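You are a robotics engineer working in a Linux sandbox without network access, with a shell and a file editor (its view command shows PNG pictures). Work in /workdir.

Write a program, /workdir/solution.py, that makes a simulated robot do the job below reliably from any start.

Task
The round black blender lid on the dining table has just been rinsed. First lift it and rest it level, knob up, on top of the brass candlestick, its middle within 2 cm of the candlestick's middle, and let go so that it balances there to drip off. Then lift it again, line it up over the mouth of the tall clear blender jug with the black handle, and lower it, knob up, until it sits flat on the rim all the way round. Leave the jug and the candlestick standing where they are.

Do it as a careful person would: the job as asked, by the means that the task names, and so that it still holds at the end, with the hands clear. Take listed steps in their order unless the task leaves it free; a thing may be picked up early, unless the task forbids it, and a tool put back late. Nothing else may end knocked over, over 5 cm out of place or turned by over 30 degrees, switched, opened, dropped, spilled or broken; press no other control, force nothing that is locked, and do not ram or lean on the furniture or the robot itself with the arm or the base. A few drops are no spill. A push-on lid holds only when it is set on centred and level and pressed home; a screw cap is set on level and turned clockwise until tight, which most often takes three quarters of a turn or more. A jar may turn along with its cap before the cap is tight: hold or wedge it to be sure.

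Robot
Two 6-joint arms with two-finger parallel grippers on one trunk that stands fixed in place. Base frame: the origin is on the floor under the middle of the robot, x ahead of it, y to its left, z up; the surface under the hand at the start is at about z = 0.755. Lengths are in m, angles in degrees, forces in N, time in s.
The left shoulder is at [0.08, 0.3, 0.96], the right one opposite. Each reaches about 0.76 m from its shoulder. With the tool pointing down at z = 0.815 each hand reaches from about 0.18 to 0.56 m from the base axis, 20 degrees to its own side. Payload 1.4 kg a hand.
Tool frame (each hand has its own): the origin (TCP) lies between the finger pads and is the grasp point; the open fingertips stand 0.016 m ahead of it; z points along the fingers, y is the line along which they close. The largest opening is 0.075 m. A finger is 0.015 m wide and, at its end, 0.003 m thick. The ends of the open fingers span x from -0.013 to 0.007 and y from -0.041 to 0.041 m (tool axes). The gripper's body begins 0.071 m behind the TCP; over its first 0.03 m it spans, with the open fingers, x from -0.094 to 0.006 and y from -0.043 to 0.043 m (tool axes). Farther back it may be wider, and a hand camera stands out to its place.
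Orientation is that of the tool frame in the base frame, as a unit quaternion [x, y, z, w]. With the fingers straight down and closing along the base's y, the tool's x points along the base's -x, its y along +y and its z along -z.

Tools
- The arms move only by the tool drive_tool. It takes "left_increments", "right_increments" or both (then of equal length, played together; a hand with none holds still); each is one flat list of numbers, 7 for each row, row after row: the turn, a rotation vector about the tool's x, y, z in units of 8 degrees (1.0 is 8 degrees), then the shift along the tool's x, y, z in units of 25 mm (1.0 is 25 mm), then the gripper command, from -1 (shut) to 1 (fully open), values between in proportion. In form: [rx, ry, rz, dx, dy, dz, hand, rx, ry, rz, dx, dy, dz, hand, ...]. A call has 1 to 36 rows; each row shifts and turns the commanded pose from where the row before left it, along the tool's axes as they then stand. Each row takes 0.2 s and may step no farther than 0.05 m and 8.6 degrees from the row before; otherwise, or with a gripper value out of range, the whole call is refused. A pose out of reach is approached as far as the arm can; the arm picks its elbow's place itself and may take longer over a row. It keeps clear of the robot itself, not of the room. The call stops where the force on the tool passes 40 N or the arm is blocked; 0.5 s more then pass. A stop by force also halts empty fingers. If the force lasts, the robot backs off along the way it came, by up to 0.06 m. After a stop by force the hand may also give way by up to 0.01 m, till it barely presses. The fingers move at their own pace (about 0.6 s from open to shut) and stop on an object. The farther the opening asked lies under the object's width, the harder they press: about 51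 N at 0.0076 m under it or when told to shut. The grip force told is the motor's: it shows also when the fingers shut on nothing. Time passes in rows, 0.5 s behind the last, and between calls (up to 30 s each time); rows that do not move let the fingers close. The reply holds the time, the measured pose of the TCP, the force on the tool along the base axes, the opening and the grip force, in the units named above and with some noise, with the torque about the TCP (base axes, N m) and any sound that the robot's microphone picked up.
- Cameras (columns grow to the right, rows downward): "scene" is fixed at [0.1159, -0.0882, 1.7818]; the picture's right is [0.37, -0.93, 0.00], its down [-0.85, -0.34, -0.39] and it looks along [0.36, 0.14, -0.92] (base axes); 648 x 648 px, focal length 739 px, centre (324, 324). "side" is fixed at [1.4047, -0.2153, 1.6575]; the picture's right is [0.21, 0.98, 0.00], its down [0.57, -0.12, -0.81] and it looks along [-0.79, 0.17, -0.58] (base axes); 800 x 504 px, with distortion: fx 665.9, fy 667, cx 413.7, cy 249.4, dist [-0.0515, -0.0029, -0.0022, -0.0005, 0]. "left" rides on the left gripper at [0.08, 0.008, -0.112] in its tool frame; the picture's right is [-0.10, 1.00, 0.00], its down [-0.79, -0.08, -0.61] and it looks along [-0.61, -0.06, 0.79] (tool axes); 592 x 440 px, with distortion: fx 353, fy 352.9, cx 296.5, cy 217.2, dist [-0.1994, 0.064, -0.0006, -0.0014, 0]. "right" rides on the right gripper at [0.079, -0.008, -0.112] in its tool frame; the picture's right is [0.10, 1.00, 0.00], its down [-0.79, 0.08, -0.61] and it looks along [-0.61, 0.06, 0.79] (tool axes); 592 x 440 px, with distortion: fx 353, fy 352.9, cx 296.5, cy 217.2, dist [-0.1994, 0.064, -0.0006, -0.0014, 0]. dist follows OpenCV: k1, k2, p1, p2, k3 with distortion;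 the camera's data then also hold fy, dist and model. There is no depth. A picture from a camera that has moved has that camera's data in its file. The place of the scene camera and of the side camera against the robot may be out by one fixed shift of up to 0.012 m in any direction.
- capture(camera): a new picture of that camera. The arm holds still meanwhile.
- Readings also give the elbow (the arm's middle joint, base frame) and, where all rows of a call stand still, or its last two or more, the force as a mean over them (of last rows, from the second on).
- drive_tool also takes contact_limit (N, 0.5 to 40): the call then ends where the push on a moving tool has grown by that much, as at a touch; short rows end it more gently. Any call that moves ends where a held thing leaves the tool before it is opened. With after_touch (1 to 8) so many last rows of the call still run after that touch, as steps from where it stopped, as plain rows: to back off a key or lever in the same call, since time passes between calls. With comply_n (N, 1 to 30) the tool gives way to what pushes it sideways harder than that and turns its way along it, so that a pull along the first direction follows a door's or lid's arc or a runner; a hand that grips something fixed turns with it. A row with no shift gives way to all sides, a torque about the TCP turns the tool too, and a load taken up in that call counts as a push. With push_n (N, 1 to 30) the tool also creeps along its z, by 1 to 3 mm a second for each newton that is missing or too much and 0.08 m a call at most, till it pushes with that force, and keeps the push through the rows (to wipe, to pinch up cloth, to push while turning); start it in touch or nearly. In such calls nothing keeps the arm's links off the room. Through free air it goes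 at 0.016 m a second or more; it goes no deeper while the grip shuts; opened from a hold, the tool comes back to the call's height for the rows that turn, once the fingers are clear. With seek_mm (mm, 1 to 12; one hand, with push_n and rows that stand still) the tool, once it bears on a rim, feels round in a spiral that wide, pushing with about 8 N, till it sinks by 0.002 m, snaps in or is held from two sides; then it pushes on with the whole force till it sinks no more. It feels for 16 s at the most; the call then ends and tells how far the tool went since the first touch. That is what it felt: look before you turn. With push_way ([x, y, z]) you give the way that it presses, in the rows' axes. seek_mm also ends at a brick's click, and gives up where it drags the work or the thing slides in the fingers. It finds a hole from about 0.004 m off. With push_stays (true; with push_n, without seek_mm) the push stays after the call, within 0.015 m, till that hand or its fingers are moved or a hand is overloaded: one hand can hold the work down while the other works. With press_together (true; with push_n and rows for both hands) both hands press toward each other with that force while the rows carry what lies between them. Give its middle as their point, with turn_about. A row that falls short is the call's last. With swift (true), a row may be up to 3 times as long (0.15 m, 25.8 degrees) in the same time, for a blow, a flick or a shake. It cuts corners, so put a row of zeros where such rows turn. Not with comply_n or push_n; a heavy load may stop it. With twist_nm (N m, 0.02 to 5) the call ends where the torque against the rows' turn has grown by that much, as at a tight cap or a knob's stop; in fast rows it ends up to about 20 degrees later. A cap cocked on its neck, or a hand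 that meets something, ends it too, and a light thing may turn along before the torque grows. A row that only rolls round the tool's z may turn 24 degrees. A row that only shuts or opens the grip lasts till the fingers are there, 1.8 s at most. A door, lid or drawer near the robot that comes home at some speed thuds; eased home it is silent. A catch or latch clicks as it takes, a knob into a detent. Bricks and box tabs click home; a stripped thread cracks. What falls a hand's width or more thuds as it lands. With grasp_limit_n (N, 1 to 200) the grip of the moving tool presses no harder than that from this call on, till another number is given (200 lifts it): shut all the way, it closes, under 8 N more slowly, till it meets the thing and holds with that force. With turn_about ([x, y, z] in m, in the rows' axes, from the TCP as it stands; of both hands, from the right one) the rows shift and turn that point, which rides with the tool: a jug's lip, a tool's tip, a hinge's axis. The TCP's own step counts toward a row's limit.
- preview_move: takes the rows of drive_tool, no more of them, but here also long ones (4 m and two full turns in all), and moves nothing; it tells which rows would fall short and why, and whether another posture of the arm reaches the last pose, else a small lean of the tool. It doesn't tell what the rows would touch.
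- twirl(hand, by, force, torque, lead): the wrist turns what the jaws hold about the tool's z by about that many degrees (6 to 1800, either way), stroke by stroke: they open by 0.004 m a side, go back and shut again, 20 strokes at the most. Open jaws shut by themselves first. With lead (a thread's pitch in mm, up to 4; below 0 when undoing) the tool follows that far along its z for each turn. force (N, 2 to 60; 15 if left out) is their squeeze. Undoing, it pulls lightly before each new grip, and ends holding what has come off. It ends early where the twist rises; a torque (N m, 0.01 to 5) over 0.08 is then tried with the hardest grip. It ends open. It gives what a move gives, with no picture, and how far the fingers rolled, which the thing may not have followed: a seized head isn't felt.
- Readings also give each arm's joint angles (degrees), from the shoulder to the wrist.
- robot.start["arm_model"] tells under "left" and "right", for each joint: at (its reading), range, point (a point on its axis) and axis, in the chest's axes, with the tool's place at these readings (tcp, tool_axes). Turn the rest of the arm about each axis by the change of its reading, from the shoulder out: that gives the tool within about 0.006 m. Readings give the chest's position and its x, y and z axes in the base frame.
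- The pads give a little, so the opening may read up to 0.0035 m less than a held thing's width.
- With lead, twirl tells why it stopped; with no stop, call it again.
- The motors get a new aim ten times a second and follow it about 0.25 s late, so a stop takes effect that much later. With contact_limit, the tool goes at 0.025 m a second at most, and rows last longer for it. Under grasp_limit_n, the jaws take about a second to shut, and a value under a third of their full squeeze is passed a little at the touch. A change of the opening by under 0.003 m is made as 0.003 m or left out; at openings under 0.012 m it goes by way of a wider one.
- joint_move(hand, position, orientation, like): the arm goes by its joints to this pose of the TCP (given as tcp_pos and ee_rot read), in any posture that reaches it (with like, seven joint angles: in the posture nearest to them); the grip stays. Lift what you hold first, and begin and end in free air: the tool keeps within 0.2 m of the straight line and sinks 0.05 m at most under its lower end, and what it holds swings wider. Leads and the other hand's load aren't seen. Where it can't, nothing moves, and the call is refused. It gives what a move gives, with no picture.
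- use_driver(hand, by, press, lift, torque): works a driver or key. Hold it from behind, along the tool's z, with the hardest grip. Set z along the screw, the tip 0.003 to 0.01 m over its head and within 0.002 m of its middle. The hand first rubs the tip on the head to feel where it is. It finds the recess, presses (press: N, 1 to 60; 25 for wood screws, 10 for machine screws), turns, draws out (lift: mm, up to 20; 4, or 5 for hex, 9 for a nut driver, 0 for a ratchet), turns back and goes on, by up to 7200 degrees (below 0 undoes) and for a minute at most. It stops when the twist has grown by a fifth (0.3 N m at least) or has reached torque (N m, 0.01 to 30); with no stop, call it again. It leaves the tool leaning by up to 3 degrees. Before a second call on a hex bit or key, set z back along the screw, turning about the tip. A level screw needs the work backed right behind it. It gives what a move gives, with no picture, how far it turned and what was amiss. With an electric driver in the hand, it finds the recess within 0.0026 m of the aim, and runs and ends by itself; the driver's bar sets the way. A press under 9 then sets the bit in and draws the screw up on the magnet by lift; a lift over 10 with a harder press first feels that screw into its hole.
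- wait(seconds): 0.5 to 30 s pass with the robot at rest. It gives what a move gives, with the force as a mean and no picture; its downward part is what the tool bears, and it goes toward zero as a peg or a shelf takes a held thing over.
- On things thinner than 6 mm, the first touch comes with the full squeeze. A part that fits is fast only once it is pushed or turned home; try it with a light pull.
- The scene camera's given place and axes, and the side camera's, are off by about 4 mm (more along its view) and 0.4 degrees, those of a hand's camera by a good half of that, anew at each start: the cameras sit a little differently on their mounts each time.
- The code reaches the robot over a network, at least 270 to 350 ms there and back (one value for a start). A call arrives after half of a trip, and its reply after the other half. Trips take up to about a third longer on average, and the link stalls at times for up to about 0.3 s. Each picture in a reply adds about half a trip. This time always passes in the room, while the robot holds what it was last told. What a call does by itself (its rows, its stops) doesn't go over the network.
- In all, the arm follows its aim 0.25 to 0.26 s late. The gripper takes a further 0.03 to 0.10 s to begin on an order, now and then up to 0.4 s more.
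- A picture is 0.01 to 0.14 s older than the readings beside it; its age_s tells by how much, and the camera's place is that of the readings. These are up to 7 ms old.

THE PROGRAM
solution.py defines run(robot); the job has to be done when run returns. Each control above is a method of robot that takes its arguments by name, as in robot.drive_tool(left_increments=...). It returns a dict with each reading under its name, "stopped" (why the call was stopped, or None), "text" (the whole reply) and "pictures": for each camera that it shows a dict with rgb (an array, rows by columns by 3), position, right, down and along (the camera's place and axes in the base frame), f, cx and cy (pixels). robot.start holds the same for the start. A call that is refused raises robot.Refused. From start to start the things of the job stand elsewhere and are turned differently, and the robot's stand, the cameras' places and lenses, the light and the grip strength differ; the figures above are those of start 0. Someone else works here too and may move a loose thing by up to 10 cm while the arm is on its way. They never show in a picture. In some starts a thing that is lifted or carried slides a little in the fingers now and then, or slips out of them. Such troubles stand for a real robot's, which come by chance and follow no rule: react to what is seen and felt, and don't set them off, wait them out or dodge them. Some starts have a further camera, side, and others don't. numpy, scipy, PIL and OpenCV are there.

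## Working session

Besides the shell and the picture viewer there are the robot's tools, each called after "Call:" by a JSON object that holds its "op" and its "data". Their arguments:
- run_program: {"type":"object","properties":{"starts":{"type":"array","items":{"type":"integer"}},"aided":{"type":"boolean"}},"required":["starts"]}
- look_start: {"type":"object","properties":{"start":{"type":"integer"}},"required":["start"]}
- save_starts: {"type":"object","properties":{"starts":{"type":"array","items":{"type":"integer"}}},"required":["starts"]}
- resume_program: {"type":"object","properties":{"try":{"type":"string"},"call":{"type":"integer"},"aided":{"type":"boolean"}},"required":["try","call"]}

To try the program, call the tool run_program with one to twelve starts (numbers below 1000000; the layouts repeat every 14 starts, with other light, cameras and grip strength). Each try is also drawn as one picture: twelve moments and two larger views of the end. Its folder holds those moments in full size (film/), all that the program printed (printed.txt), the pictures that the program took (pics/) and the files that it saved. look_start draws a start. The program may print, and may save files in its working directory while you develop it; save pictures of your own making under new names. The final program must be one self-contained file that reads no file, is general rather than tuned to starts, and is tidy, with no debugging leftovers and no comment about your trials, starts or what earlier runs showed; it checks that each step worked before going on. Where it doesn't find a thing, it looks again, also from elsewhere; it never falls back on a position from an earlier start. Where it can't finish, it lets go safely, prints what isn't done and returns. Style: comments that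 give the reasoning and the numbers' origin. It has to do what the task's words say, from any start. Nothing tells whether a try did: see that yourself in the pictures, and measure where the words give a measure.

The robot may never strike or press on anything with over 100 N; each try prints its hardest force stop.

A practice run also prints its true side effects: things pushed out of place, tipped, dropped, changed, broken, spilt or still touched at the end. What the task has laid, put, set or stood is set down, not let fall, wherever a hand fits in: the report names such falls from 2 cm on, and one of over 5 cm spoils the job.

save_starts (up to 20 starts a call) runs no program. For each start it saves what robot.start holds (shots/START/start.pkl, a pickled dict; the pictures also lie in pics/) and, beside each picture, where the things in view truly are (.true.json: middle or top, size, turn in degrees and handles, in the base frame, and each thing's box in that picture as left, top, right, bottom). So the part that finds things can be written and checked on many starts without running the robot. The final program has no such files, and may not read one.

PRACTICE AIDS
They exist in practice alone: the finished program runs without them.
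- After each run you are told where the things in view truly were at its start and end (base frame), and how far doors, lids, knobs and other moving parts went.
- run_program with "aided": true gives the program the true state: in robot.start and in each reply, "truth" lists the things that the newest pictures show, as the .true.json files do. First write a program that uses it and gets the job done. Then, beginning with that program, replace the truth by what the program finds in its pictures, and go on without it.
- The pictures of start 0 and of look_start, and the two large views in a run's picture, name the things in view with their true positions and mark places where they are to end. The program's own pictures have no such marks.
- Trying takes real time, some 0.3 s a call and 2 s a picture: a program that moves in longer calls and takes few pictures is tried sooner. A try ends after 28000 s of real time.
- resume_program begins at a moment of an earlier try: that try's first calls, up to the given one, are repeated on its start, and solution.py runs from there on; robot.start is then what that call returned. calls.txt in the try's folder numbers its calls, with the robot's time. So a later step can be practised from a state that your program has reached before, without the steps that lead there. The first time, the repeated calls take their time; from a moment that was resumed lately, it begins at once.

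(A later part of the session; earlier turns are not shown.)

View /workdir/m0.png

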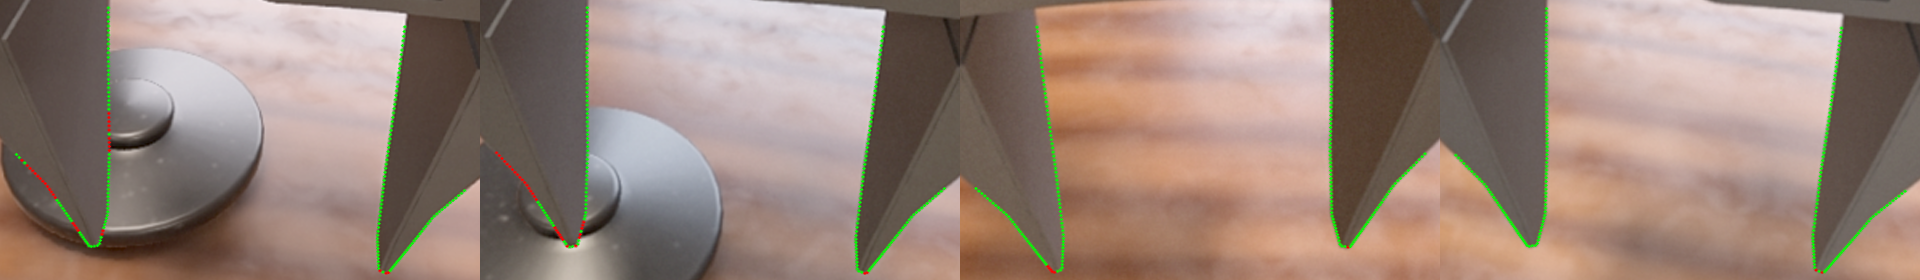

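```bash
cd /workdir && ls -la . src runs && cat src/a_head.py src/c_arm.py
```

```text
.:
total 127548
drwxr-xr-x  7 agent agent      4096 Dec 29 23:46 .
drwxr-xr-x 22 root  root       4096 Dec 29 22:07 ..
-rw-r--r--  1 agent agent      8192 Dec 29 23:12 aided.py
-rw-r--r--  1 agent agent      2572 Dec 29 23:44 cal.py
-rw-r--r--  1 agent agent      1851 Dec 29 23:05 common.py
-rw-r--r--  1 agent agent      2538 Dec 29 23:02 devhead.py
-rw-r--r--  1 agent agent      1817 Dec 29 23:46 fcal.py
-rw-r--r--  1 agent agent       869 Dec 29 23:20 fing.py
-rw-r--r--  1 agent agent       933 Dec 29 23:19 fitplay.py
-rw-r--r--  1 agent agent 127168333 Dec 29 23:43 fits.pkl
-rw-r--r--  1 agent agent       772 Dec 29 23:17 jl.py
-rw-r--r--  1 agent agent      1273 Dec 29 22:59 kin.py
-rw-r--r--  1 agent agent    555882 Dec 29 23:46 m0.png
-rw-r--r--  1 agent agent   2782662 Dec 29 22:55 m1.png
drwxr-xr-x  2 agent agent      4096 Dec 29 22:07 pics
drwxr-xr-x 25 agent agent      4096 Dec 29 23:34 runs
drwxr-xr-x 22 agent agent      4096 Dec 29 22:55 shots
-rw-r--r--  1 agent agent     18682 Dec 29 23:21 solution.py
drwxr-xr-x  2 agent agent      4096 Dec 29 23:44 src
drwxr-xr-x  3 agent agent      4096 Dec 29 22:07 start0
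-rw-r--r--  1 agent agent      1988 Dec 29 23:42 t1.py
-rw-r--r--  1 agent agent      1356 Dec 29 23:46 vis.py

runs:
total 100
drwxr-xr-x 25 agent agent 4096 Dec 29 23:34 .
drwxr-xr-x  7 agent agent 4096 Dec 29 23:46 ..
drwxr-xr-x  4 agent agent 4096 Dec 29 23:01 002_start3
drwxr-xr-x  4 agent agent 4096 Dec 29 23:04 003_start3
drwxr-xr-x  4 agent agent 4096 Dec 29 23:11 004_start3
drwxr-xr-x  4 agent agent 4096 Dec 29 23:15 005_start0
drwxr-xr-x  4 agent agent 4096 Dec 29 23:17 005_start1
drwxr-xr-x  4 agent agent 4096 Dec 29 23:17 005_start2
drwxr-xr-x  4 agent agent 4096 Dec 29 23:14 005_start4
drwxr-xr-x  4 agent agent 4096 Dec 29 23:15 005_start5
drwxr-xr-x  4 agent agent 4096 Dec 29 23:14 005_start6
drwxr-xr-x  4 agent agent 4096 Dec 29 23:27 006_start0
drwxr-xr-x  4 agent agent 4096 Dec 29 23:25 006_start3
drwxr-xr-x  4 agent agent 4096 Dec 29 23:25 006_start4
drwxr-xr-x  4 agent agent 4096 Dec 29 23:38 007_start1
drwxr-xr-x  4 agent agent 4096 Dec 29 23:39 007_start10
drwxr-xr-x  4 agent agent 4096 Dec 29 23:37 007_start11
drwxr-xr-x  4 agent agent 4096 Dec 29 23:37 007_start12
drwxr-xr-x  4 agent agent 4096 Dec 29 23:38 007_start13
drwxr-xr-x  4 agent agent 4096 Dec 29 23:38 007_start2
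drwxr-xr-x  4 agent agent 4096 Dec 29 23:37 007_start5
drwxr-xr-x  4 agent agent 4096 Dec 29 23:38 007_start6
drwxr-xr-x  4 agent agent 4096 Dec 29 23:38 007_start7
drwxr-xr-x  4 agent agent 4096 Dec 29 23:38 007_start8
drwxr-xr-x  4 agent agent 4096 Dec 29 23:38 007_start9

src:
total 56
drwxr-xr-x 2 agent agent  4096 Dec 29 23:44 .
drwxr-xr-x 7 agent agent  4096 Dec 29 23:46 ..
-rw-r--r-- 1 agent agent   880 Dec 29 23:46 a_head.py
-rw-r--r-- 1 agent agent  5193 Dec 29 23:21 aided_task.py
-rw-r--r-- 1 agent agent 16402 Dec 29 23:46 b_vision.py
-rw-r--r-- 1 agent agent  7231 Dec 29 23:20 c_arm.py
-rw-r--r-- 1 agent agent  4015 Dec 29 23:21 d_plan.py
-rw-r--r-- 1 agent agent  1340 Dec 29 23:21 dev_log.py
"""Rest the blender lid on the brass candlestick, then seat it on the blender jug."""
import copy
import itertools

import cv2
import numpy as np
from scipy.spatial.transform import Rotation

UP = np.array([0.0, 0.0, 1.0])
TABLE = 0.755  # height of the table top, from the task


def turn(vector):
    """Rotation matrix of a rotation vector in radians."""
    return cv2.Rodrigues(np.asarray(vector, float))[0]


def turn_vector(matrix):
    return Rotation.from_matrix(matrix).as_rotvec()


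def unit(vector):
    return vector / np.linalg.norm(vector)


def heading(degrees):
    return np.array([np.cos(np.radians(degrees)), np.sin(np.radians(degrees)), 0.0])


def tool_axes(yaw, tilt):
    """Tool with level jaws whose fingers lean from straight down toward yaw."""
    return Rotation.from_euler("ZY", [yaw, -tilt], degrees=True).as_matrix() @ np.diag([-1.0, 1.0, -1.0])


# ---------------------------------------------------------------- the arms

# Half the dead band that friction leaves in each joint (commanded minus read angle,
# moving one way against moving the other), taken a little small so as not to overshoot.
SLACK = np.radians([0.15, 0.40, 0.45, 0.30, 0.15, 0.20])
MIN_ELBOW = np.radians(24)  # the arm is straight at 16 degrees, and hard to steer near it
CAMERA = np.array([0.08, 0.0, -0.112])  # hand camera in the tool frame
# Balls (x, y, z, radius in the tool frame) that cover fingers, rails, wrist and camera.
HAND_BALLS = np.array(
    [(x, side * y, z, r) for side in (-1, 1) for x, y, z, r in
     [(-0.003, 0.040, 0.005, 0.012), (-0.018, 0.047, -0.035, 0.026),
      (-0.020, 0.045, -0.078, 0.030), (-0.070, 0.045, -0.078, 0.030)]]
    + [(-0.044, 0, -0.12, 0.045), (-0.05, 0, -0.17, 0.06), (-0.044, 0, -0.24, 0.05),
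       (0.04, 0, -0.125, 0.016), (*CAMERA, 0.022)])


class Arm:
    """Kinematics of one arm, and moves that allow for the friction in its joints."""

    def __init__(self, robot, hand):
        self.robot, self.hand = robot, hand
        model = robot.start["arm_model"][hand]
        chest, axes = np.array(robot.start["chest position"]), np.array(robot.start["chest axes"])
        self.joints = [i for i, (low, high) in enumerate(model["range"]) if high > low]
        self.zero = np.radians(model["at"])[self.joints]
        self.low, self.high = np.radians(model["range"])[self.joints].T + np.radians([[3], [-3]])
        self.low[2] = MIN_ELBOW
        self.points = chest + np.array(model["point"])[self.joints] @ axes
        self.axes = np.array([unit(a) for a in np.array(model["axis"])[self.joints] @ axes])
        self.tool = (chest + np.array(model["tcp"]) @ axes,
                     Rotation.from_matrix((np.array(model["tool_axes"]) @ axes).T).as_matrix())
        self.shoulder = self.points[0]
        self.grip = 1.0
        self.side = np.zeros(6)  # at which end of its dead band each joint lies: -1 to 1
        self.sag = np.zeros(6)  # what each joint gives under the weight it bears
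        self.read(robot.start)
        self.aim = self.pos, self.rot  # the commanded pose

    def read(self, reply):
        self.pos = np.array(reply[self.hand + "_tcp_pos"])
        self.rot = Rotation.from_quat(reply[self.hand + "_ee_rot"]).as_matrix()
        self.width = reply[self.hand + "_grip_width"]
        # Joint angles are read to 0.1 degree only; the tool's pose gives them more finely.
        angles = np.radians(reply[self.hand + "_joint angles"])[self.joints]
        refined = self.solve(self.pos, self.rot, angles, limits=False)
        self.q = angles if refined is None else refined

    def chain(self, q):
        """Joint points, joint axes and the tool's place and axes at joint angles q."""
        rot, shift, points, axes = np.eye(3), np.zeros(3), [], []
        for point, axis, angle in zip(self.points, self.axes, q - self.zero):
            points.append(rot @ point + shift)
            axes.append(rot @ axis)
            rot = rot @ turn(axis * angle)
            shift = points[-1] - rot @ point
        return np.array(points), np.array(axes), rot @ self.tool[0] + shift, rot @ self.tool[1]

    def solve(self, pos, rot, q=None, limits=True):
        """Joint angles near q for a tool pose (damped Newton steps), or None."""
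        q = self.zero.copy() if q is None else q.copy()
        for _ in range(30):
            points, axes, at, facing = self.chain(q)
            error = np.r_[pos - at, 0.2 * turn_vector(rot @ facing.T)]
            if np.linalg.norm(error) < 5e-5:
                return q
            jacobian = np.vstack([np.cross(axes, at - points).T, 0.2 * axes.T])
            step = np.linalg.solve(jacobian.T @ jacobian + 1e-6 * np.eye(6), jacobian.T @ error)
            q += step / max(1.0, np.abs(step).max() / 0.4)
            if limits:
                q = np.clip(q, self.low, self.high)
        return None

    def bearing(self, point):
        """Direction from the shoulder to a point, in degrees."""
        return np.degrees(np.arctan2(point[1] - self.shoulder[1], point[0] - self.shoulder[0]))

    def balls(self, q):
        """Balls (x, y, z, radius) that cover hand and forearm."""
        points, _, at, facing = self.chain(q)
        forearm = [(*(points[3] + share * (points[2] - points[3])), 0.05) for share in (0.3, 0.6, 0.9)]
        return np.vstack([np.c_[at + HAND_BALLS[:, :3] @ facing.T, HAND_BALLS[:, 3]], forearm])

    def path(self, poses, step=0.03):
        """Joint angles, one set a row, along straight lines through the poses; None if out of reach."""
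        path, q, (pos, rot) = [], self.q, (self.pos, self.rot)
        for to_pos, to_rot in poses:
            swing = turn_vector(to_rot @ rot.T)
            rows = int(max(np.linalg.norm(to_pos - pos) / step, np.linalg.norm(swing) / np.radians(5))) + 1
            for share in np.arange(1, rows + 1) / rows:
                q_next = self.solve(pos + share * (to_pos - pos), turn(share * swing) @ rot, q)
                if q_next is None or np.abs(q_next - q).max() > np.radians(25):
                    return None
                q = q_next
                path.append(q)
            pos, rot = to_pos, to_rot
        return path

    def follow(self, path, touching=False):
        """Drive along a path. Each joint is aimed ahead by its dead band in the way it has to go."""
        aims, before = [], self.q
        for q in path:
            # A joint that has less than 0.1 degree to go only takes up that share of its slack.
            self.side = np.clip(self.side + 2 * (q - before) / np.radians(0.1), -1, 1)
            aimed, before = q + self.sag + self.side * SLACK, q
            aims.append(self.chain(aimed)[2:])
        stopped = self.drive(aims)
        if not stopped and not touching:
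            self.sag = np.clip(aimed - self.q - self.side * SLACK, -np.radians(1.5), np.radians(1.5))
        return stopped

    def drive(self, aims, grips=None):
        """Send commanded poses as rows; returns why the robot stopped, or None."""
        rows, (pos, rot) = [], self.aim
        for (to_pos, to_rot), grip in zip(aims, grips or itertools.repeat(self.grip)):
            swing, shift = turn_vector(rot.T @ to_rot), to_pos - pos
            parts = int(max(np.linalg.norm(swing) / np.radians(8.4), np.linalg.norm(shift) / 0.048)) + 1
            for _ in range(parts):
                rows.append([*np.degrees(swing) / parts / 8, *rot.T @ shift / parts / 0.025, grip])
                rot = rot @ turn(swing / parts)
            pos, self.grip = to_pos, grip
        self.aim = pos, rot
        for first in range(0, len(rows), 36):
            flat = [float(value) for row in rows[first:first + 36] for value in row]
            reply = self.robot.drive_tool(**{self.hand + "_increments": flat})
            self.read(reply)
            if reply["stopped"]:
                self.aim, self.side = (self.pos, self.rot), np.zeros(6)
                return reply["stopped"]
        return None

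    def set_grip(self, *grips):
        """Run the fingers through these commands, one a row, with the arm still."""
        return self.drive([self.aim] * len(grips), grips)
```

```bash
cd /workdir && cat src/b_vision.py
```

```text
# ---------------------------------------------------------------- shapes

class Turned:
    """A shape turned on a lathe: its profile (radius, height) in mm from the foot upward.

    Rings are circles that show as a line even where they are no outline.
    Above the height solid the shape is clear glass and hides nothing.
    """

    def __init__(self, profile, rings=(), solid=np.inf):
        self.profile = np.array([(0, profile[0][1]), *profile, (0, profile[-1][1])]) / 1000
        self.rings = np.reshape(rings, (-1, 2)) / 1000
        self.radius, self.height = self.profile.max(axis=0)
        self.solid = min(solid / 1000, self.height)

    def lines(self, eye, spacing):
        """Points and directions of the lines seen from eye, in the shape's own frame."""
        distance, towards = np.hypot(*eye[:2]), np.arctan2(eye[1], eye[0])
        steps = np.diff(self.profile, axis=0)
        normals = steps[:, ::-1] * [1, -1]
        points, directions = [], []

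        def add_circle(r, z, faces=None):
            count = int(2 * np.pi * r / spacing) + 4
            angles = np.arange(count) * 2 * np.pi / count
            if faces is not None:  # an edge is an outline where just one of its two faces is seen
                seen = [nr * (distance * np.cos(angles) - r) + nz * (eye[2] - z) > 0 for nr, nz in faces]
                angles = angles[seen[0] != seen[1]]
            cos, sin = np.cos(angles + towards), np.sin(angles + towards)
            points.append(np.c_[r * cos, r * sin, np.full(len(cos), z)])
            directions.append(np.c_[-sin, cos, np.zeros(len(cos))])

        for r, z in self.rings:
            add_circle(r, z)
        for i, (r, z) in enumerate(self.profile[1:-1], 1):
            convex = steps[i] @ normals[i - 1] < 0
            if convex and not (self.rings == (r, z)).all(axis=1).any():
                add_circle(r, z, normals[i - 1:i + 1])
        for (r, z), (dr, dz), (nr, nz) in zip(self.profile, steps, normals):
            count = round(np.hypot(dr, dz) / spacing)
            cosine = (r * nr - nz * (eye[2] - z)) / (nr * distance) if nr else 1
            if abs(cosine) < 1 and count:  # the two lines along which the view grazes this cone
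                for angle in (towards + np.arccos(cosine), towards - np.arccos(cosine)):
                    out = np.array([np.cos(angle), np.sin(angle), 0])
                    along = dr * out + dz * UP
                    points.append(r * out + z * UP + np.outer((np.arange(count) + 0.5) / count, along))
                    directions.append(np.tile(unit(along), (count, 1)))
        points, directions = np.vstack(points), np.vstack(directions)
        rays = eye - points
        rays /= np.linalg.norm(rays, axis=1)[:, None]
        probes = points[:, None] + np.geomspace(0.002, 2 * self.radius, 24)[:, None] * rays[:, None]
        heights = probes[..., 2]
        radii = np.interp(heights, self.profile[1:-1, 1], self.profile[1:-1, 0])
        inside = (heights > 2e-4) & (heights < self.solid - 2e-4) & (np.hypot(*probes.T[:2]).T < radii - 4e-4)
        return points[~inside.any(axis=1)], directions[~inside.any(axis=1)]


class Fingers:
    """The edges of the open fingers that stand out against the room in a hand's camera (tool frame, mm)."""

    def __init__(self, corners):
        self.corners = np.array(corners) / 1000

    def lines(self, eye, spacing):
        points, directions = [], []
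        for side in (-1, 1):
            corners = self.corners * [1, side, 1]
            for start, step in zip(corners, np.diff(corners, axis=0)):
                count = round(np.linalg.norm(step) / spacing) + 1
                points.append(start + np.outer((np.arange(count) + 0.5) / count, step))
                directions.append(np.tile(unit(step), (count, 1)))
        return np.vstack(points), np.vstack(directions)


#SHAPES
LID = Turned([(60.3, 0), (63.5, 12), (71.3, 12.2), (72, 13.4), (72, 21.1), (70.3, 23.2), (22.9, 26.7),
              (24.3, 32), (24.2, 35.2), (21.1, 37.5), (8, 39)])
STICK = Turned([(36, 0), (36, 4.6), (11.5, 14), (7, 30), (11.5, 40), (7, 50), (13.5, 62), (14.2, 85)], rings=[(14.2, 85)])
JUG = Turned([(50.5, 0), (51, 31.5), (61.9, 66.5), (68, 205)], rings=[(51, 31.5), (29, 35), (68, 205)], solid=31.5)
FINGERS = Fingers([(-45, 37.5, -40), (-20, 37.5, 0), (-7, 37.5, 16), (5, 37.5, 16), (5, 40.5, 16), (9, 52, -25)])
#END


# ---------------------------------------------------------------- seeing

LOOSE = (0.03, 0.03, 0.03, 8, 8, 0.01)  # a turned shape's spin cannot be seen, so it is held
STANDING = (0.03, 0.03, 0.0002, 0.02, 0.02, 0.01)


class Placed:
    """Something with an estimated pose, and the doubt about the first guess at that pose.

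    doubt holds standard deviations: m along the base's x, y, z, then degrees about them.
    """

    def __init__(self, pos, rot, doubt):
        self.pos, self.rot = np.array(pos, float), np.array(rot, float)
        self.guess = self.pos, self.rot
        self.doubt = np.r_[doubt[:3], np.radians(doubt[3:])]

    def move(self, step):
        self.pos, self.rot = self.pos + step[:3], turn(step[3:]) @ self.rot

    def drift(self):
        return np.r_[self.pos - self.guess[0], turn_vector(self.rot @ self.guess[1].T)]


class Thing(Placed):
    """A shape at a place: pos is the middle of its foot."""

    def __init__(self, shape, pos, doubt, rot=np.eye(3)):
        super().__init__(pos, rot, doubt)
        self.shape = shape

    def tilt(self):
        return np.degrees(np.arccos(min(1.0, self.rot[2, 2])))


class Camera(Placed):
    """The camera of a picture. The columns of rot are the picture's right, down and along."""

    def __init__(self, picture, doubt):
        axes = np.array([picture["right"], picture["down"], picture["along"]]).T
        super().__init__(picture["position"], Rotation.from_matrix(axes).as_matrix(), doubt)
        self.focal = np.array([picture["f"], picture.get("fy", picture["f"])])
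        self.centre = np.array([picture["cx"], picture["cy"]])
        self.dist = picture.get("dist", np.zeros(5))

    def pixels(self, points):
        local = (points - self.pos) @ self.rot
        flat = local[..., :2] / np.maximum(local[..., 2:], 1e-3)
        x, y = flat[..., 0], flat[..., 1]
        k1, k2, p1, p2, k3 = self.dist
        r2 = x * x + y * y
        bent = flat * (1 + r2 * (k1 + r2 * (k2 + r2 * k3)))[..., None]
        bent += np.stack([2 * p1 * x * y + p2 * (r2 + 2 * x * x), p1 * (r2 + 2 * y * y) + 2 * p2 * x * y], -1)
        return bent * self.focal + self.centre

    def slopes(self, points):
        """How far each point's pixel moves per metre along x, y and z (points by 2 by 3)."""
        at = self.pixels(points)
        return np.stack([(self.pixels(points + 1e-5 * axis) - at) / 1e-5 for axis in np.eye(3)], axis=-1)


class View:
    """A picture with its edges, and what may hide things in it."""

    def __init__(self, picture, camera, blockers=np.zeros((0, 4))):
        self.camera = camera
        self.blockers = blockers  # balls (x, y, z, radius) that may stand in the line of sight
        self.rgb = np.asarray(picture["rgb"], np.float32)
        self.covered = np.zeros(self.rgb.shape[:2], np.uint8)  # by the camera's own fingers
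        # Brightness, flattened toward white, and two colour ratios: neither shadows on the wood
        # nor highlights on the lid change the ratios, and the glass shows as a loss of colour.
        red, green, blue = cv2.GaussianBlur(self.rgb, (0, 0), 0.7).transpose(2, 0, 1)
        bright = (red + green + blue) / 3
        self.colours = np.dstack([KY * bright / (bright + BY), KC * (red - green) / (bright + BC),
                                  KC * ((red + green) / 2 - blue) / (bright + BC)])
        self.dx, self.dy = (cv2.Sobel(self.colours, cv2.CV_32F, *order, scale=1 / 8) for order in ((1, 0), (0, 1)))
        xx, xy, yy = ((a * b).sum(axis=2) for a, b in ((self.dx, self.dx), (self.dx, self.dy), (self.dy, self.dy)))
        # An edge counts in full once it is well above the picture's grain (its flattest quarter).
        self.faint = F0 + F1 * np.sqrt(np.percentile(xx + yy, 25))
        field = np.dstack([xx - yy, 2 * xy]) / (xx + yy + self.faint ** 2)[..., None]
        self.field = cv2.GaussianBlur(field, (0, 0), 1.3)  # edge directions, as doubled angles

    def outline(self, thing, spacing=3):
        """Visible points on a thing's lines, about so many pixels apart: in space, in the picture, and their normals."""
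        camera = self.camera
        eye = (camera.pos - thing.pos) @ thing.rot
        points, directions = thing.shape.lines(eye, spacing * np.linalg.norm(eye) / camera.focal[0])
        points, directions = thing.pos + points @ thing.rot.T, directions @ thing.rot.T
        at = camera.pixels(points)
        along = (camera.pixels(points + 1e-4 * directions) - at) / 1e-4
        speed = np.linalg.norm(along, axis=1)
        rays = points - camera.pos
        reach = np.linalg.norm(rays, axis=1)
        height, width = self.covered.shape
        # Lines that run nearly along the ray crowd into a few pixels and tell nothing.
        keep = (speed * reach > 0.2 * camera.focal[0]) & (at > 3).all(axis=1) & (at < (width - 4, height - 4)).all(axis=1)
        column, row = np.clip(at.round(), 0, (width - 1, height - 1)).astype(int).T
        keep &= (self.covered[row, column] == 0) | (reach < 0.125)  # the fingers are no nearer than that
        to_balls = self.blockers[:, :3] - camera.pos
        depth = rays @ to_balls.T / reach[:, None]
        miss = (to_balls ** 2).sum(axis=1) - depth ** 2
        keep &= ~((miss < self.blockers[:, 3] ** 2) & (depth > 0) & (depth < reach[:, None])).any(axis=1)
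        return points[keep], at[keep], along[keep, ::-1] * [1, -1] / speed[keep, None]

    def edges(self, at, normals, spread):
        """For each point: how far along its normal the best edge lies, and how good it is (0 to 1)."""
        offsets = np.arange(-2.5 * spread - 1, 2.5 * spread + 1.1, 0.5)
        tangents = normals[:, ::-1] * [1, -1]
        dx = dy = 0
        for aside in (-1.2, 0, 1.2):
            probes = (at + aside * tangents)[:, None] + offsets[:, None] * normals[:, None]
            dx, dy = dx + sample(self.dx, probes) / 3, dy + sample(self.dy, probes) / 3
        across, along = (((dx * d[:, :1, None] + dy * d[:, 1:, None]) ** 2).sum(axis=2) for d in (normals, tangents))
        strength = np.sqrt(across)
        before, middle, after = strength[:, :-2], strength[:, 1:-1], strength[:, 2:]
        good = (across / (across + 8 * along + self.faint ** 2))[:, 1:-1] * ((middle >= before) & (middle > after))
        best = np.argmax(good * middle ** 0.3 * np.exp(-0.5 * (offsets[1:-1] / (1.5 * spread)) ** 2), axis=1)
        before, middle, after, good = (a[np.arange(len(at)), best] for a in (before, middle, after, good))
        between = 0.25 * (after - before) / np.maximum(2 * middle - before - after, 1e-6)
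        return offsets[1:-1][best] + np.clip(between, -0.25, 0.25), good

    def support(self, thing):
        """The share of a thing's visible lines that lies on edges; it counts for less if little is visible."""
        _, at, normals = self.outline(thing)
        if len(at) < 15:
            return 0.0
        offsets, good = self.edges(at, normals, 1.0)
        return np.sum(good * np.exp(-0.5 * (offsets / 0.9) ** 2)) / (len(at) + 10)


KY, BY, KC, BC, F0, F1 = 300, 120, 100, 40, 1.0, 2.0


def sample(image, at):
    at = at.astype(np.float32)
    return cv2.remap(image, at[..., 0], at[..., 1], cv2.INTER_LINEAR, borderMode=cv2.BORDER_REPLICATE)


def adjust(pairs, spreads=(3, 2, 1.5, 1, 1, 0.8, 0.8)):
    """Move cameras and things, within their doubts, until each (view, thing) pair's lines lie on its edges.

    Returns a function that gives the covariance of one pose's position against another's.
    """
    poses = list({id(pose): pose for view, thing in pairs for pose in (view.camera, thing)}.values())
    slot = {id(pose): slice(6 * i, 6 * i + 6) for i, pose in enumerate(poses)}
    prior = np.concatenate([pose.doubt for pose in poses]) ** -2.0
    for spread in spreads:
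        normal = np.diag(prior)
        pull = -prior * np.concatenate([pose.drift() for pose in poses])
        for view, thing in pairs:
            points, at, normals = view.outline(thing)
            if len(points) < 15:
                continue
            offsets, good = view.edges(at, normals, spread)
            # Neighbours share their errors, so a whole outline counts as some 30 points of 0.4 pixel each.
            weights = good ** 2 / (1 + (offsets / spread) ** 2) ** 2 * min(1, 30 / len(points)) / 0.4 ** 2
            slope = np.einsum("ni,nij->nj", normals, view.camera.slopes(points))
            jacobian = np.zeros((len(points), len(prior)))
            jacobian[:, slot[id(thing)]] = np.c_[slope, np.cross(points - thing.pos, slope)]
            jacobian[:, slot[id(view.camera)]] = -np.c_[slope, np.cross(points - view.camera.pos, slope)]
            normal += jacobian.T @ (weights[:, None] * jacobian)
            pull += jacobian.T @ (weights * offsets)
        step = np.linalg.solve(normal, pull)
        for pose in poses:
            pose.move(step[slot[id(pose)]])
    covariance = np.linalg.inv(normal)

    def between(one, other):
        pick = np.eye(len(prior))[slot[id(one)]][:3] - np.eye(len(prior))[slot[id(other)]][:3]
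        return pick @ covariance @ pick.T

    return between


def best_shifts(view, thing, reach, count=2):
    """Slide a thing's lines over the picture by up to reach pixels; the best (score, shift) pairs."""
    _, at, normals = view.outline(thing, 4)
    if len(at) < 15:
        return []
    cos, sin = (np.pad(view.field[..., part], reach) for part in (0, 1))
    scores = np.zeros((reach + 1, reach + 1), np.float32)
    for (column, row), (nx, ny) in zip(at.round().astype(int).tolist(), normals.tolist()):
        window = np.s_[row:row + 2 * reach + 1:2, column:column + 2 * reach + 1:2]
        scores += (nx * nx - ny * ny) * cos[window] + 2 * nx * ny * sin[window]
    found = []
    for _ in range(count):
        row, column = np.unravel_index(np.argmax(scores), scores.shape)
        found.append((scores[row, column] / (len(at) + 15), np.array([2 * column, 2 * row]) - reach))
        scores[max(0, row - 3):row + 4, max(0, column - 3):column + 4] = -np.inf
    return found


def match(view, guesses, reach, doubt, tries=5):
    """Slide each guess over the picture and refine the best ones, with the camera held still.

    Returns (support, thing) pairs, best first. doubt says how the refined thing may move and lean.
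    """
    camera = view.camera
    still = copy.copy(view)
    still.camera = copy.copy(camera)
    still.camera.guess, still.camera.doubt = (camera.pos, camera.rot), np.full(6, 1e-7)
    slid = [(score, shift, guess) for guess in guesses for score, shift in best_shifts(view, guess, reach)]
    found = []
    for _, shift, guess in sorted(slid, key=lambda entry: -entry[0])[:tries]:
        middle = guess.pos + guess.rot[:, 2] * guess.shape.height / 2
        slopes, ray = camera.slopes(middle), middle - camera.pos
        if doubt[2] < 0.001:  # a thing that stands on the table slides along it
            pos, rot = guess.pos + [*np.linalg.solve(slopes[:, :2], shift), 0], guess.rot
        else:  # otherwise the shift stands for a turn of the camera
            swing = turn(np.cross(ray, np.linalg.pinv(slopes) @ shift) / (ray @ ray))
            pos, rot = camera.pos + swing @ (guess.pos - camera.pos), swing @ guess.rot
        thing = Thing(guess.shape, pos, doubt, rot)
        adjust([(still, thing)])
        found.append((view.support(thing), thing))
    return sorted(found, key=lambda entry: -entry[0])


def find_near(view, shape, pos, rot, reach, leans=(-4, 0, 4)):
    """The best (support, thing) near an expected pose, trying other distances and leans as well."""
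    middle = pos + rot[:, 2] * shape.height / 2
    ray = unit(middle - view.camera.pos)
    guesses = []
    for farther, roll, pitch in itertools.product((-0.012, 0, 0.012), leans, leans):
        leant = turn(np.radians(roll * ray + pitch * unit(np.cross(ray, UP)))) @ rot
        guesses.append(Thing(shape, middle + farther * ray - leant[:, 2] * shape.height / 2, LOOSE, leant))
    return (match(view, guesses, reach, LOOSE) or [(0.0, None)])[0]
```

```bash
cd /workdir && cat src/d_plan.py src/dev_log.py src/aided_task.py; cat common.py vis.py
```

```text
# ---------------------------------------------------------------- planning

class GiveUp(Exception):
    """The job cannot be carried on."""


MARGIN = 0.035  # kept from everything: covers the scene camera's error plus the arm's lag
# Balls that cover the held lid, relative to the TCP.
LID_BALLS = np.array([(*(0.055 * heading(a) - 0.027 * UP), 0.018) for a in range(0, 360, 30)]
                     + [(0, 0, -0.027, 0.018)])


def gaps(arm, q, posts, other, loaded):
    """Distances from the arm to each upright cylinder (x, y, radius, top), the table, the trunk and the other arm."""
    balls = arm.balls(q)
    trunk = (balls[:len(HAND_BALLS), 0] - balls[:len(HAND_BALLS), 3]).min() - 0.12  # the trunk ends at x = 0.12
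    if loaded:
        balls = np.vstack([balls, LID_BALLS + [*arm.chain(q)[2], 0]])
    centres, radii = balls[:, :3], balls[:, 3]
    beside = np.linalg.norm(centres[:, None, :2] - posts[:, :2], axis=2) - posts[:, 2]
    above = centres[:, 2:] - posts[:, 3]
    to_posts = np.hypot(np.maximum(beside, 0), np.maximum(above, 0)) - radii[:, None]
    to_other = np.linalg.norm(centres[:, None] - other[:, :3], axis=2) - radii[:, None] - other[:, 3]
    return np.r_[to_posts.min(axis=0), (centres[:, 2] - radii).min() - TABLE, trunk, to_other.min()]


def find_route(arm, pos, rot, posts, other, loaded=False):
    """The shortest clear path to a pose, straight or by one via point; None if there is none."""
    goal = arm.solve(pos, rot, arm.q)
    if goal is None:
        return None

    def clearance(q):
        return gaps(arm, q, posts, other, loaded)

    def radial(point):
        return turn(UP * np.radians(arm.bearing(point)))

    def length(via):
        return np.linalg.norm(via - arm.pos) + np.linalg.norm(via - pos)

    def via_pose(via):
        # The tool turns with the arm's bearing, so a lid that is level at both ends stays level.
        first, last = radial(arm.pos).T @ arm.rot, radial(pos).T @ rot
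        share = np.linalg.norm(via - arm.pos) / length(via)
        return via, radial(via) @ turn(share * turn_vector(last @ first.T)) @ first

    top = max(arm.pos[2], pos[2])
    vias = itertools.product([arm.pos[0], pos[0], *np.arange(0.24, 0.60, 0.02)],
                             np.linspace(arm.pos[1], pos[1], 7), [top, top + 0.07, top + 0.14, top + 0.21])
    vias = sorted(map(np.array, vias), key=length)
    for margin in (MARGIN, MARGIN / 2):
        # Where an end of the path is itself nearer to a thing, the path may come as near.
        need = np.minimum(margin, np.minimum(clearance(arm.q), clearance(goal)) - 0.004)
        for poses in itertools.chain([[]], ([via_pose(via)] for via in vias)):
            if poses:
                q = arm.solve(*poses[0], goal)
                if q is None or (clearance(q) < need).any():
                    continue
            path = arm.path(poses + [(pos, rot)])
            if path and all((clearance(q) >= need).all() for q in path):
                return path
    return None


def viewpoints(watcher, aim, distances, tilts, holder, posts, other):
    """Poses from which a free hand's camera sees the point aim just past its fingertips, best first."""
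    ray = unit(np.array([0, 0, 0.016]) - CAMERA)
    found = []
    for distance, tilt, swing in itertools.product(distances, tilts, range(-80, 81, 10)):
        yaw = watcher.bearing(aim) + swing
        rot = tool_axes(yaw, tilt)
        pos = aim - rot @ (distance * ray + CAMERA)
        q = watcher.solve(pos, rot, watcher.q)
        if q is None or gaps(watcher, q, posts, other, False).min() < MARGIN:
            continue
        # Looking across the holding arm keeps its gripper out of the way; a bent wrist and a far camera cost.
        across = abs((yaw - holder.bearing(aim) + 180) % 360 - 180)
        cost = max(0, 85 - across) + 0.3 * abs(swing) + 300 * distance + 0.3 * abs(tilt - tilts[0])
        found.append((cost, pos, rot))
    return [(pos, rot) for _, pos, rot in sorted(found, key=lambda entry: entry[0])]


import pickle
np.set_printoptions(precision=4, suppress=True, linewidth=200)
class Logged:
    """Development only: records every call."""
    def __init__(s, robot):
        s._r = robot; s.start = robot.start; s.Refused = robot.Refused; s.tag = ''
        s.log = [('start', robot.start)]; s.state = {k: v for k, v in robot.start.items() if k not in ('pictures', 'truth')}
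        s.truth = {}; s.lines = []; s._tr(robot.start)
    def _tr(s, r):
        for o in r.get('truth') or []: s.truth[o['name']] = o
    def __getattr__(s, name):
        def call(**kw):
            r = getattr(s._r, name)(**kw)
            if 'left_tcp_pos' in r: s.state = {k: v for k, v in r.items() if k not in ('pictures', 'truth')}
            s._tr(r)
            s.log.append((name + ' ' + s.tag, {**r, 'state': s.state, 'known': dict(s.truth), 'kw': kw}))
            if r.get('stopped'): s.say('STOP', r['stopped'])
            if 'heard' in r.get('text', '') or 'sound' in r.get('text', ''): s.say('SOUND', [l for l in r['text'].split('\n') if 'heard' in l or 'sound' in l])
            return r
        return call
    def say(s, *a): s.lines.append('%d %.0fs ' % (len(s.log) - 1, s.state['time_s']) + ' '.join(map(str, a)))
    def dump(s):
        open('lines.txt', 'w').write('\n'.join(s.lines) + '\n'); pickle.dump(s.log, open('log.pkl', 'wb'))
def run(robot):
    R=Logged(robot)
    try: Job(R).run()
    except GiveUp as e: print('GIVEUP',e)
    finally: R.dump()
class Job:
    def __init__(s,R):
        s.R=R; s.arms={h:Arm(R,h) for h in ('left','right')}
    def cap(s,c,tag): s.R.tag=tag; s.R.capture(camera=c); s.R.tag=''
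    def lid(s): c=np.array(s.R.truth['blender lid']['centre']); return c-0.0195*UP
    def stick(s): c=np.array(s.R.truth['brass candlestick']['centre']); c[2]=0.84; return c
    def jug(s):
        J=s.R.truth['blender jug']; c=np.array(J['centre'])-0.027*heading(J['yaw']); c[2]=0.96; return c
    def posts(s,lid):
        j=s.jug(); h=j+0.098*heading(s.R.truth['blender jug']['yaw'])
        P=[(*j[:2],0.068,0.96),(*h[:2],0.025,0.94),(*s.stick()[:2],0.036,0.84)]
        if lid: P.append((*s.lid()[:2],0.074,s.lid()[2]+0.039))
        return np.array(P)
    def other(s,a): return s.arms['left' if a.hand=='right' else 'right']
    def travel(s,a,pos,rot,loaded=False,lid=True):
        o=s.other(a); path=find_route(a,pos,rot,s.posts(lid and not loaded),o.balls(o.q),loaded)
        if path is None: raise GiveUp('no route')
        st=a.follow(path); s.rep(a,'travel',pos,rot); return st
    def step(s,a,pos,rot,touching=False,tag='step'):
        path=a.path([(pos,rot)],0.012)
        if path is None: raise GiveUp('no reach')
        st=a.follow(path,touching); s.rep(a,tag,pos,rot); return st
    def rep(s,a,tag,pos,rot):
        s.R.say(tag,a.hand,'err',((a.pos-pos)*1000).round(1),np.degrees(turn_vector(a.rot@rot.T)).round(1),'lid',s.lid().round(3),s.R.truth['blender lid']['tilt'],'w',a.width)
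    def rest(s,a):
        p=np.array([0.27,0.45*np.sign(a.shoulder[1]),0.98]); s.travel(a,p,tool_axes(a.bearing(p),30))
    def tilt(s,a,pts):
        for t in range(38,80,2):
            if all(a.solve(p+0.012*heading(a.bearing(p)),tool_axes(a.bearing(p),t)) is not None for p in pts): return t
        raise GiveUp('tilt')
    def grasp(s,a,t):
        L=s.lid(); y=a.bearing(L); th=np.radians(t)
        return L+(0.039-0.014+0.016*np.cos(th)+0.005*np.sin(th))*UP-0.006*heading(y),tool_axes(y,t),heading(y)
    def pick(s,a,t):
        for k in range(4):
            G,rot,fw=s.grasp(a,t)
            s.travel(a,G-0.09*fw+(0.03+0.09*np.tan(np.radians(max(0,55-t))))*UP,rot); s.cap(a.hand,'pre')
            if np.linalg.norm(s.grasp(a,t)[0]-G)>0.008: s.cap('scene','moved'); continue
            s.step(a,G+0.03*UP,rot); s.cap(a.hand,'over')
            if np.linalg.norm(s.grasp(a,t)[0]-G)>0.008: s.step(a,G+0.07*UP-0.03*fw,rot); s.cap('scene','moved'); continue
            s.step(a,G+0.010*UP,rot); s.cap(a.hand,'near')
            s.step(a,G,rot,True); s.cap(a.hand,'down')
            a.set_grip(0.6,0.4,0.2,-1,-1); s.cap(a.hand,'closed')
            s.step(a,a.pos+0.03*UP,a.rot,tag='lift'); s.cap(a.hand,'lifted')
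            if a.width>0.03: return True
            a.set_grip(1,1); s.R.say('LOST')
        return False
    def place(s,a,t,T,name):
        y=a.bearing(T()); rot=turn(UP*np.radians(y-a.bearing(a.pos)))@a.rot; fw=heading(y)
        off=turn(UP*np.radians(y-a.bearing(a.pos)))@(a.pos-s.lid())
        st=s.travel(a,T()+0.03*UP+off,rot,True)
        if a.width<0.03 or st: s.R.say('LOST'); s.cap('scene','lost'); s.cap(a.hand,'lost'); a.set_grip(1,1); return False
        w=s.other(a); mine=np.vstack([a.balls(a.q),LID_BALLS+[*a.pos,0]])
        aim=T().copy()
        if name=='stick': aim[2]=0.895; V=viewpoints(w,aim,(0.30,0.34,0.38),(45,35),a,s.posts(False),mine)
        else: aim[2]=0.93; V=viewpoints(w,aim,(0.36,0.40,0.44),(38,46,30),a,s.posts(False),mine)
        for pos,wr in V[:6]:
            path=find_route(w,pos,wr,s.posts(False),mine)
            if path: break
        else: raise GiveUp('no viewpoint %d'%len(V))
        w.follow(path); s.rep(w,'post %d'%len(V),pos,wr); s.R.say('post',pos,np.degrees(w.q).round())
        for c in (w.hand,'scene',a.hand): s.cap(c,name+' hover')
        for dz in (0.015,0.006):
            s.step(a,a.pos+T()+dz*UP-s.lid(),rot,tag='lower')
            if a.width<0.03: s.R.say('LOST'); s.cap('scene','lost'); a.set_grip(1,1); return False
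        for c in (w.hand,'scene',a.hand): s.cap(c,name+' low')
        seat=0.012 if name=='jug' else 0
        s.step(a,a.pos+T()-(seat+0.003)*UP-s.lid(),rot,True,'seat')
        s.cap(w.hand,name+' seated')
        a.set_grip(0.2,0.4,0.6,0.8,1,1); s.rep(a,'open',a.pos,a.rot)
        s.step(a,a.pos+0.025*UP-0.005*fw,rot,tag='leave'); s.step(a,a.pos+0.015*UP-0.10*fw,rot,tag='leave')
        for c in (w.hand,'scene',a.hand): s.cap(c,name+' left')
        return True
    def run(s):
        for a in s.arms.values(): s.rest(a)
        s.cap('scene','survey')
        for name,T,a,top in (('stick',s.stick,s.arms['right'],0.075),('jug',s.jug,s.arms['left'],0.075)):
            for k in range(3):
                t=s.tilt(a,[s.lid()+0.05*UP,T()+top*UP]); s.R.say('tilt',t)
                ok=s.pick(a,t) and s.place(a,t,T,name)
                s.rest(s.other(a)); s.rest(a); s.cap('scene','after '+name)
                if ok: break
                print('lost',name,s.R.truth['blender lid'])
                if s.R.truth['blender lid']['tilt']>10 or s.lid()[2]<0.7: return
import pickle,json,numpy as np,cv2
def load(s):
    d=pickle.load(open(f'/workdir/shots/{s}/start.pkl','rb'))
    T={}
    for c in d['pictures']:
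        for o in json.load(open(f'/workdir/shots/{s}/pics/000_{c}.true.json'))['things']:
            T.setdefault(o['name'],dict(o)).setdefault('boxes',{})[c]=o.get('box')
    return d,T
def grid(ims,n):
    h=max(i.shape[0] for i in ims); w=max(i.shape[1] for i in ims)
    ims=[np.pad(i,((0,h-i.shape[0]),(0,w-i.shape[1]),(0,0))) for i in ims]
    while len(ims)%n: ims.append(ims[0]*0)
    return np.vstack([np.hstack(ims[i:i+n]) for i in range(0,len(ims),n)])
def save(n,im): cv2.imwrite('/workdir/'+n,np.ascontiguousarray(im[...,::-1]))
def crop(im,box,size=400,pad=8):
    l,t,r,b=box; c=np.array([(l+r)/2,(t+b)/2]); h=max(r-l,b-t)/2+pad
    s=size/(2*h); M=np.array([[s,0,size/2-s*c[0]],[0,s,size/2-s*c[1]]])
    return cv2.warpAffine(im,M,(size,size),flags=cv2.INTER_CUBIC)
def logpics(run):
    L=pickle.load(open(f'/workdir/runs/{run}/log.pkl','rb'))
    return [(t,c,p,r) for t,r in L for c,p in r['pictures'].items()]
def proj(p,X):
    R=np.array([p['right'],p['down'],p['along']]); Y=(np.asarray(X)-p['position'])@R.T
    x=Y[...,0]/Y[...,2];y=Y[...,1]/Y[...,2]
    if 'dist' in p:
        k1,k2,p1,p2,k3=p['dist'];r2=x*x+y*y;g=1+k1*r2+k2*r2*r2+k3*r2**3
        x,y=x*g+2*p1*x*y+p2*(r2+2*x*x),y*g+p1*(r2+2*y*y)+2*p2*x*y
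    return np.stack([p['f']*x+p['cx'],p.get('fy',p['f'])*y+p['cy']],-1)
def rect(p,c,w,h,ppm,gamma=1):
    c=np.array(c,float);d=c-p['position'];u=np.cross(d,[0,0,1]);u/=np.linalg.norm(u)
    a,b=np.meshgrid(np.arange(-w*ppm/2,w*ppm/2)/ppm,-np.arange(-h*ppm/2,h*ppm/2)/ppm)
    uv=proj(p,c+a[...,None]*u+b[...,None]*np.array([0,0,1.])).astype(np.float32)
    im=cv2.remap(p['rgb'],uv[...,0],uv[...,1],cv2.INTER_CUBIC)
    return (255*(im/255.)**gamma).astype(np.uint8)
import os
src=''.join(open('/workdir/src/'+f).read() for f in ('a_head.py','b_vision.py','c_arm.py','d_plan.py'))
exec(compile(src,'joined','exec'))
from common import load,grid,save,crop,logpics,proj,rect
import pickle,glob,copy,time
np.set_printoptions(precision=2,suppress=True,linewidth=200)
def true_foot(K,name):
    o=K[name]; c=np.array(o['centre'],float)
    if name=='blender jug': c-=0.027*heading(o['yaw']); c[2]=0.755
    elif name=='brass candlestick': c[2]=0.755
    else:
        c[2]-=0.0195
        if abs(c[2]-0.755)<0.0012: c[2]=0.755
    return c
NAMES={'lid':'blender lid','stick':'brass candlestick','jug':'blender jug'}
def draw(view,things,size=320,gamma=.6,flip=False):
    A=[view.outline(t) for t in things]; at=np.vstack([a[1] for a in A])
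    if len(at)==0: return np.zeros((size,size,3),np.uint8)
    lo,hi=at.min(0),at.max(0); c=(lo+hi)/2; h=(hi-lo).max()/2+10; s=size/2/h*(-1 if flip else 1)
    M=np.array([[s,0,size/2-s*c[0]],[0,s,size/2-s*c[1]]])
    im=cv2.warpAffine((255*(view.rgb/255)**gamma).astype(np.uint8),M,(size,size),flags=cv2.INTER_CUBIC)
    for _,at,n in A:
        if not len(at): continue
        o,g=view.edges(at,n,1.0); q=g*np.exp(-.5*(o/.9)**2)
        for u,k in zip(at,q): cv2.circle(im,tuple(((M[:,:2]@u+M[:,2])*16).astype(int)),14,(0,255,0) if k>.4 else (255,0,0),-1,cv2.LINE_AA,4)
    return im
```

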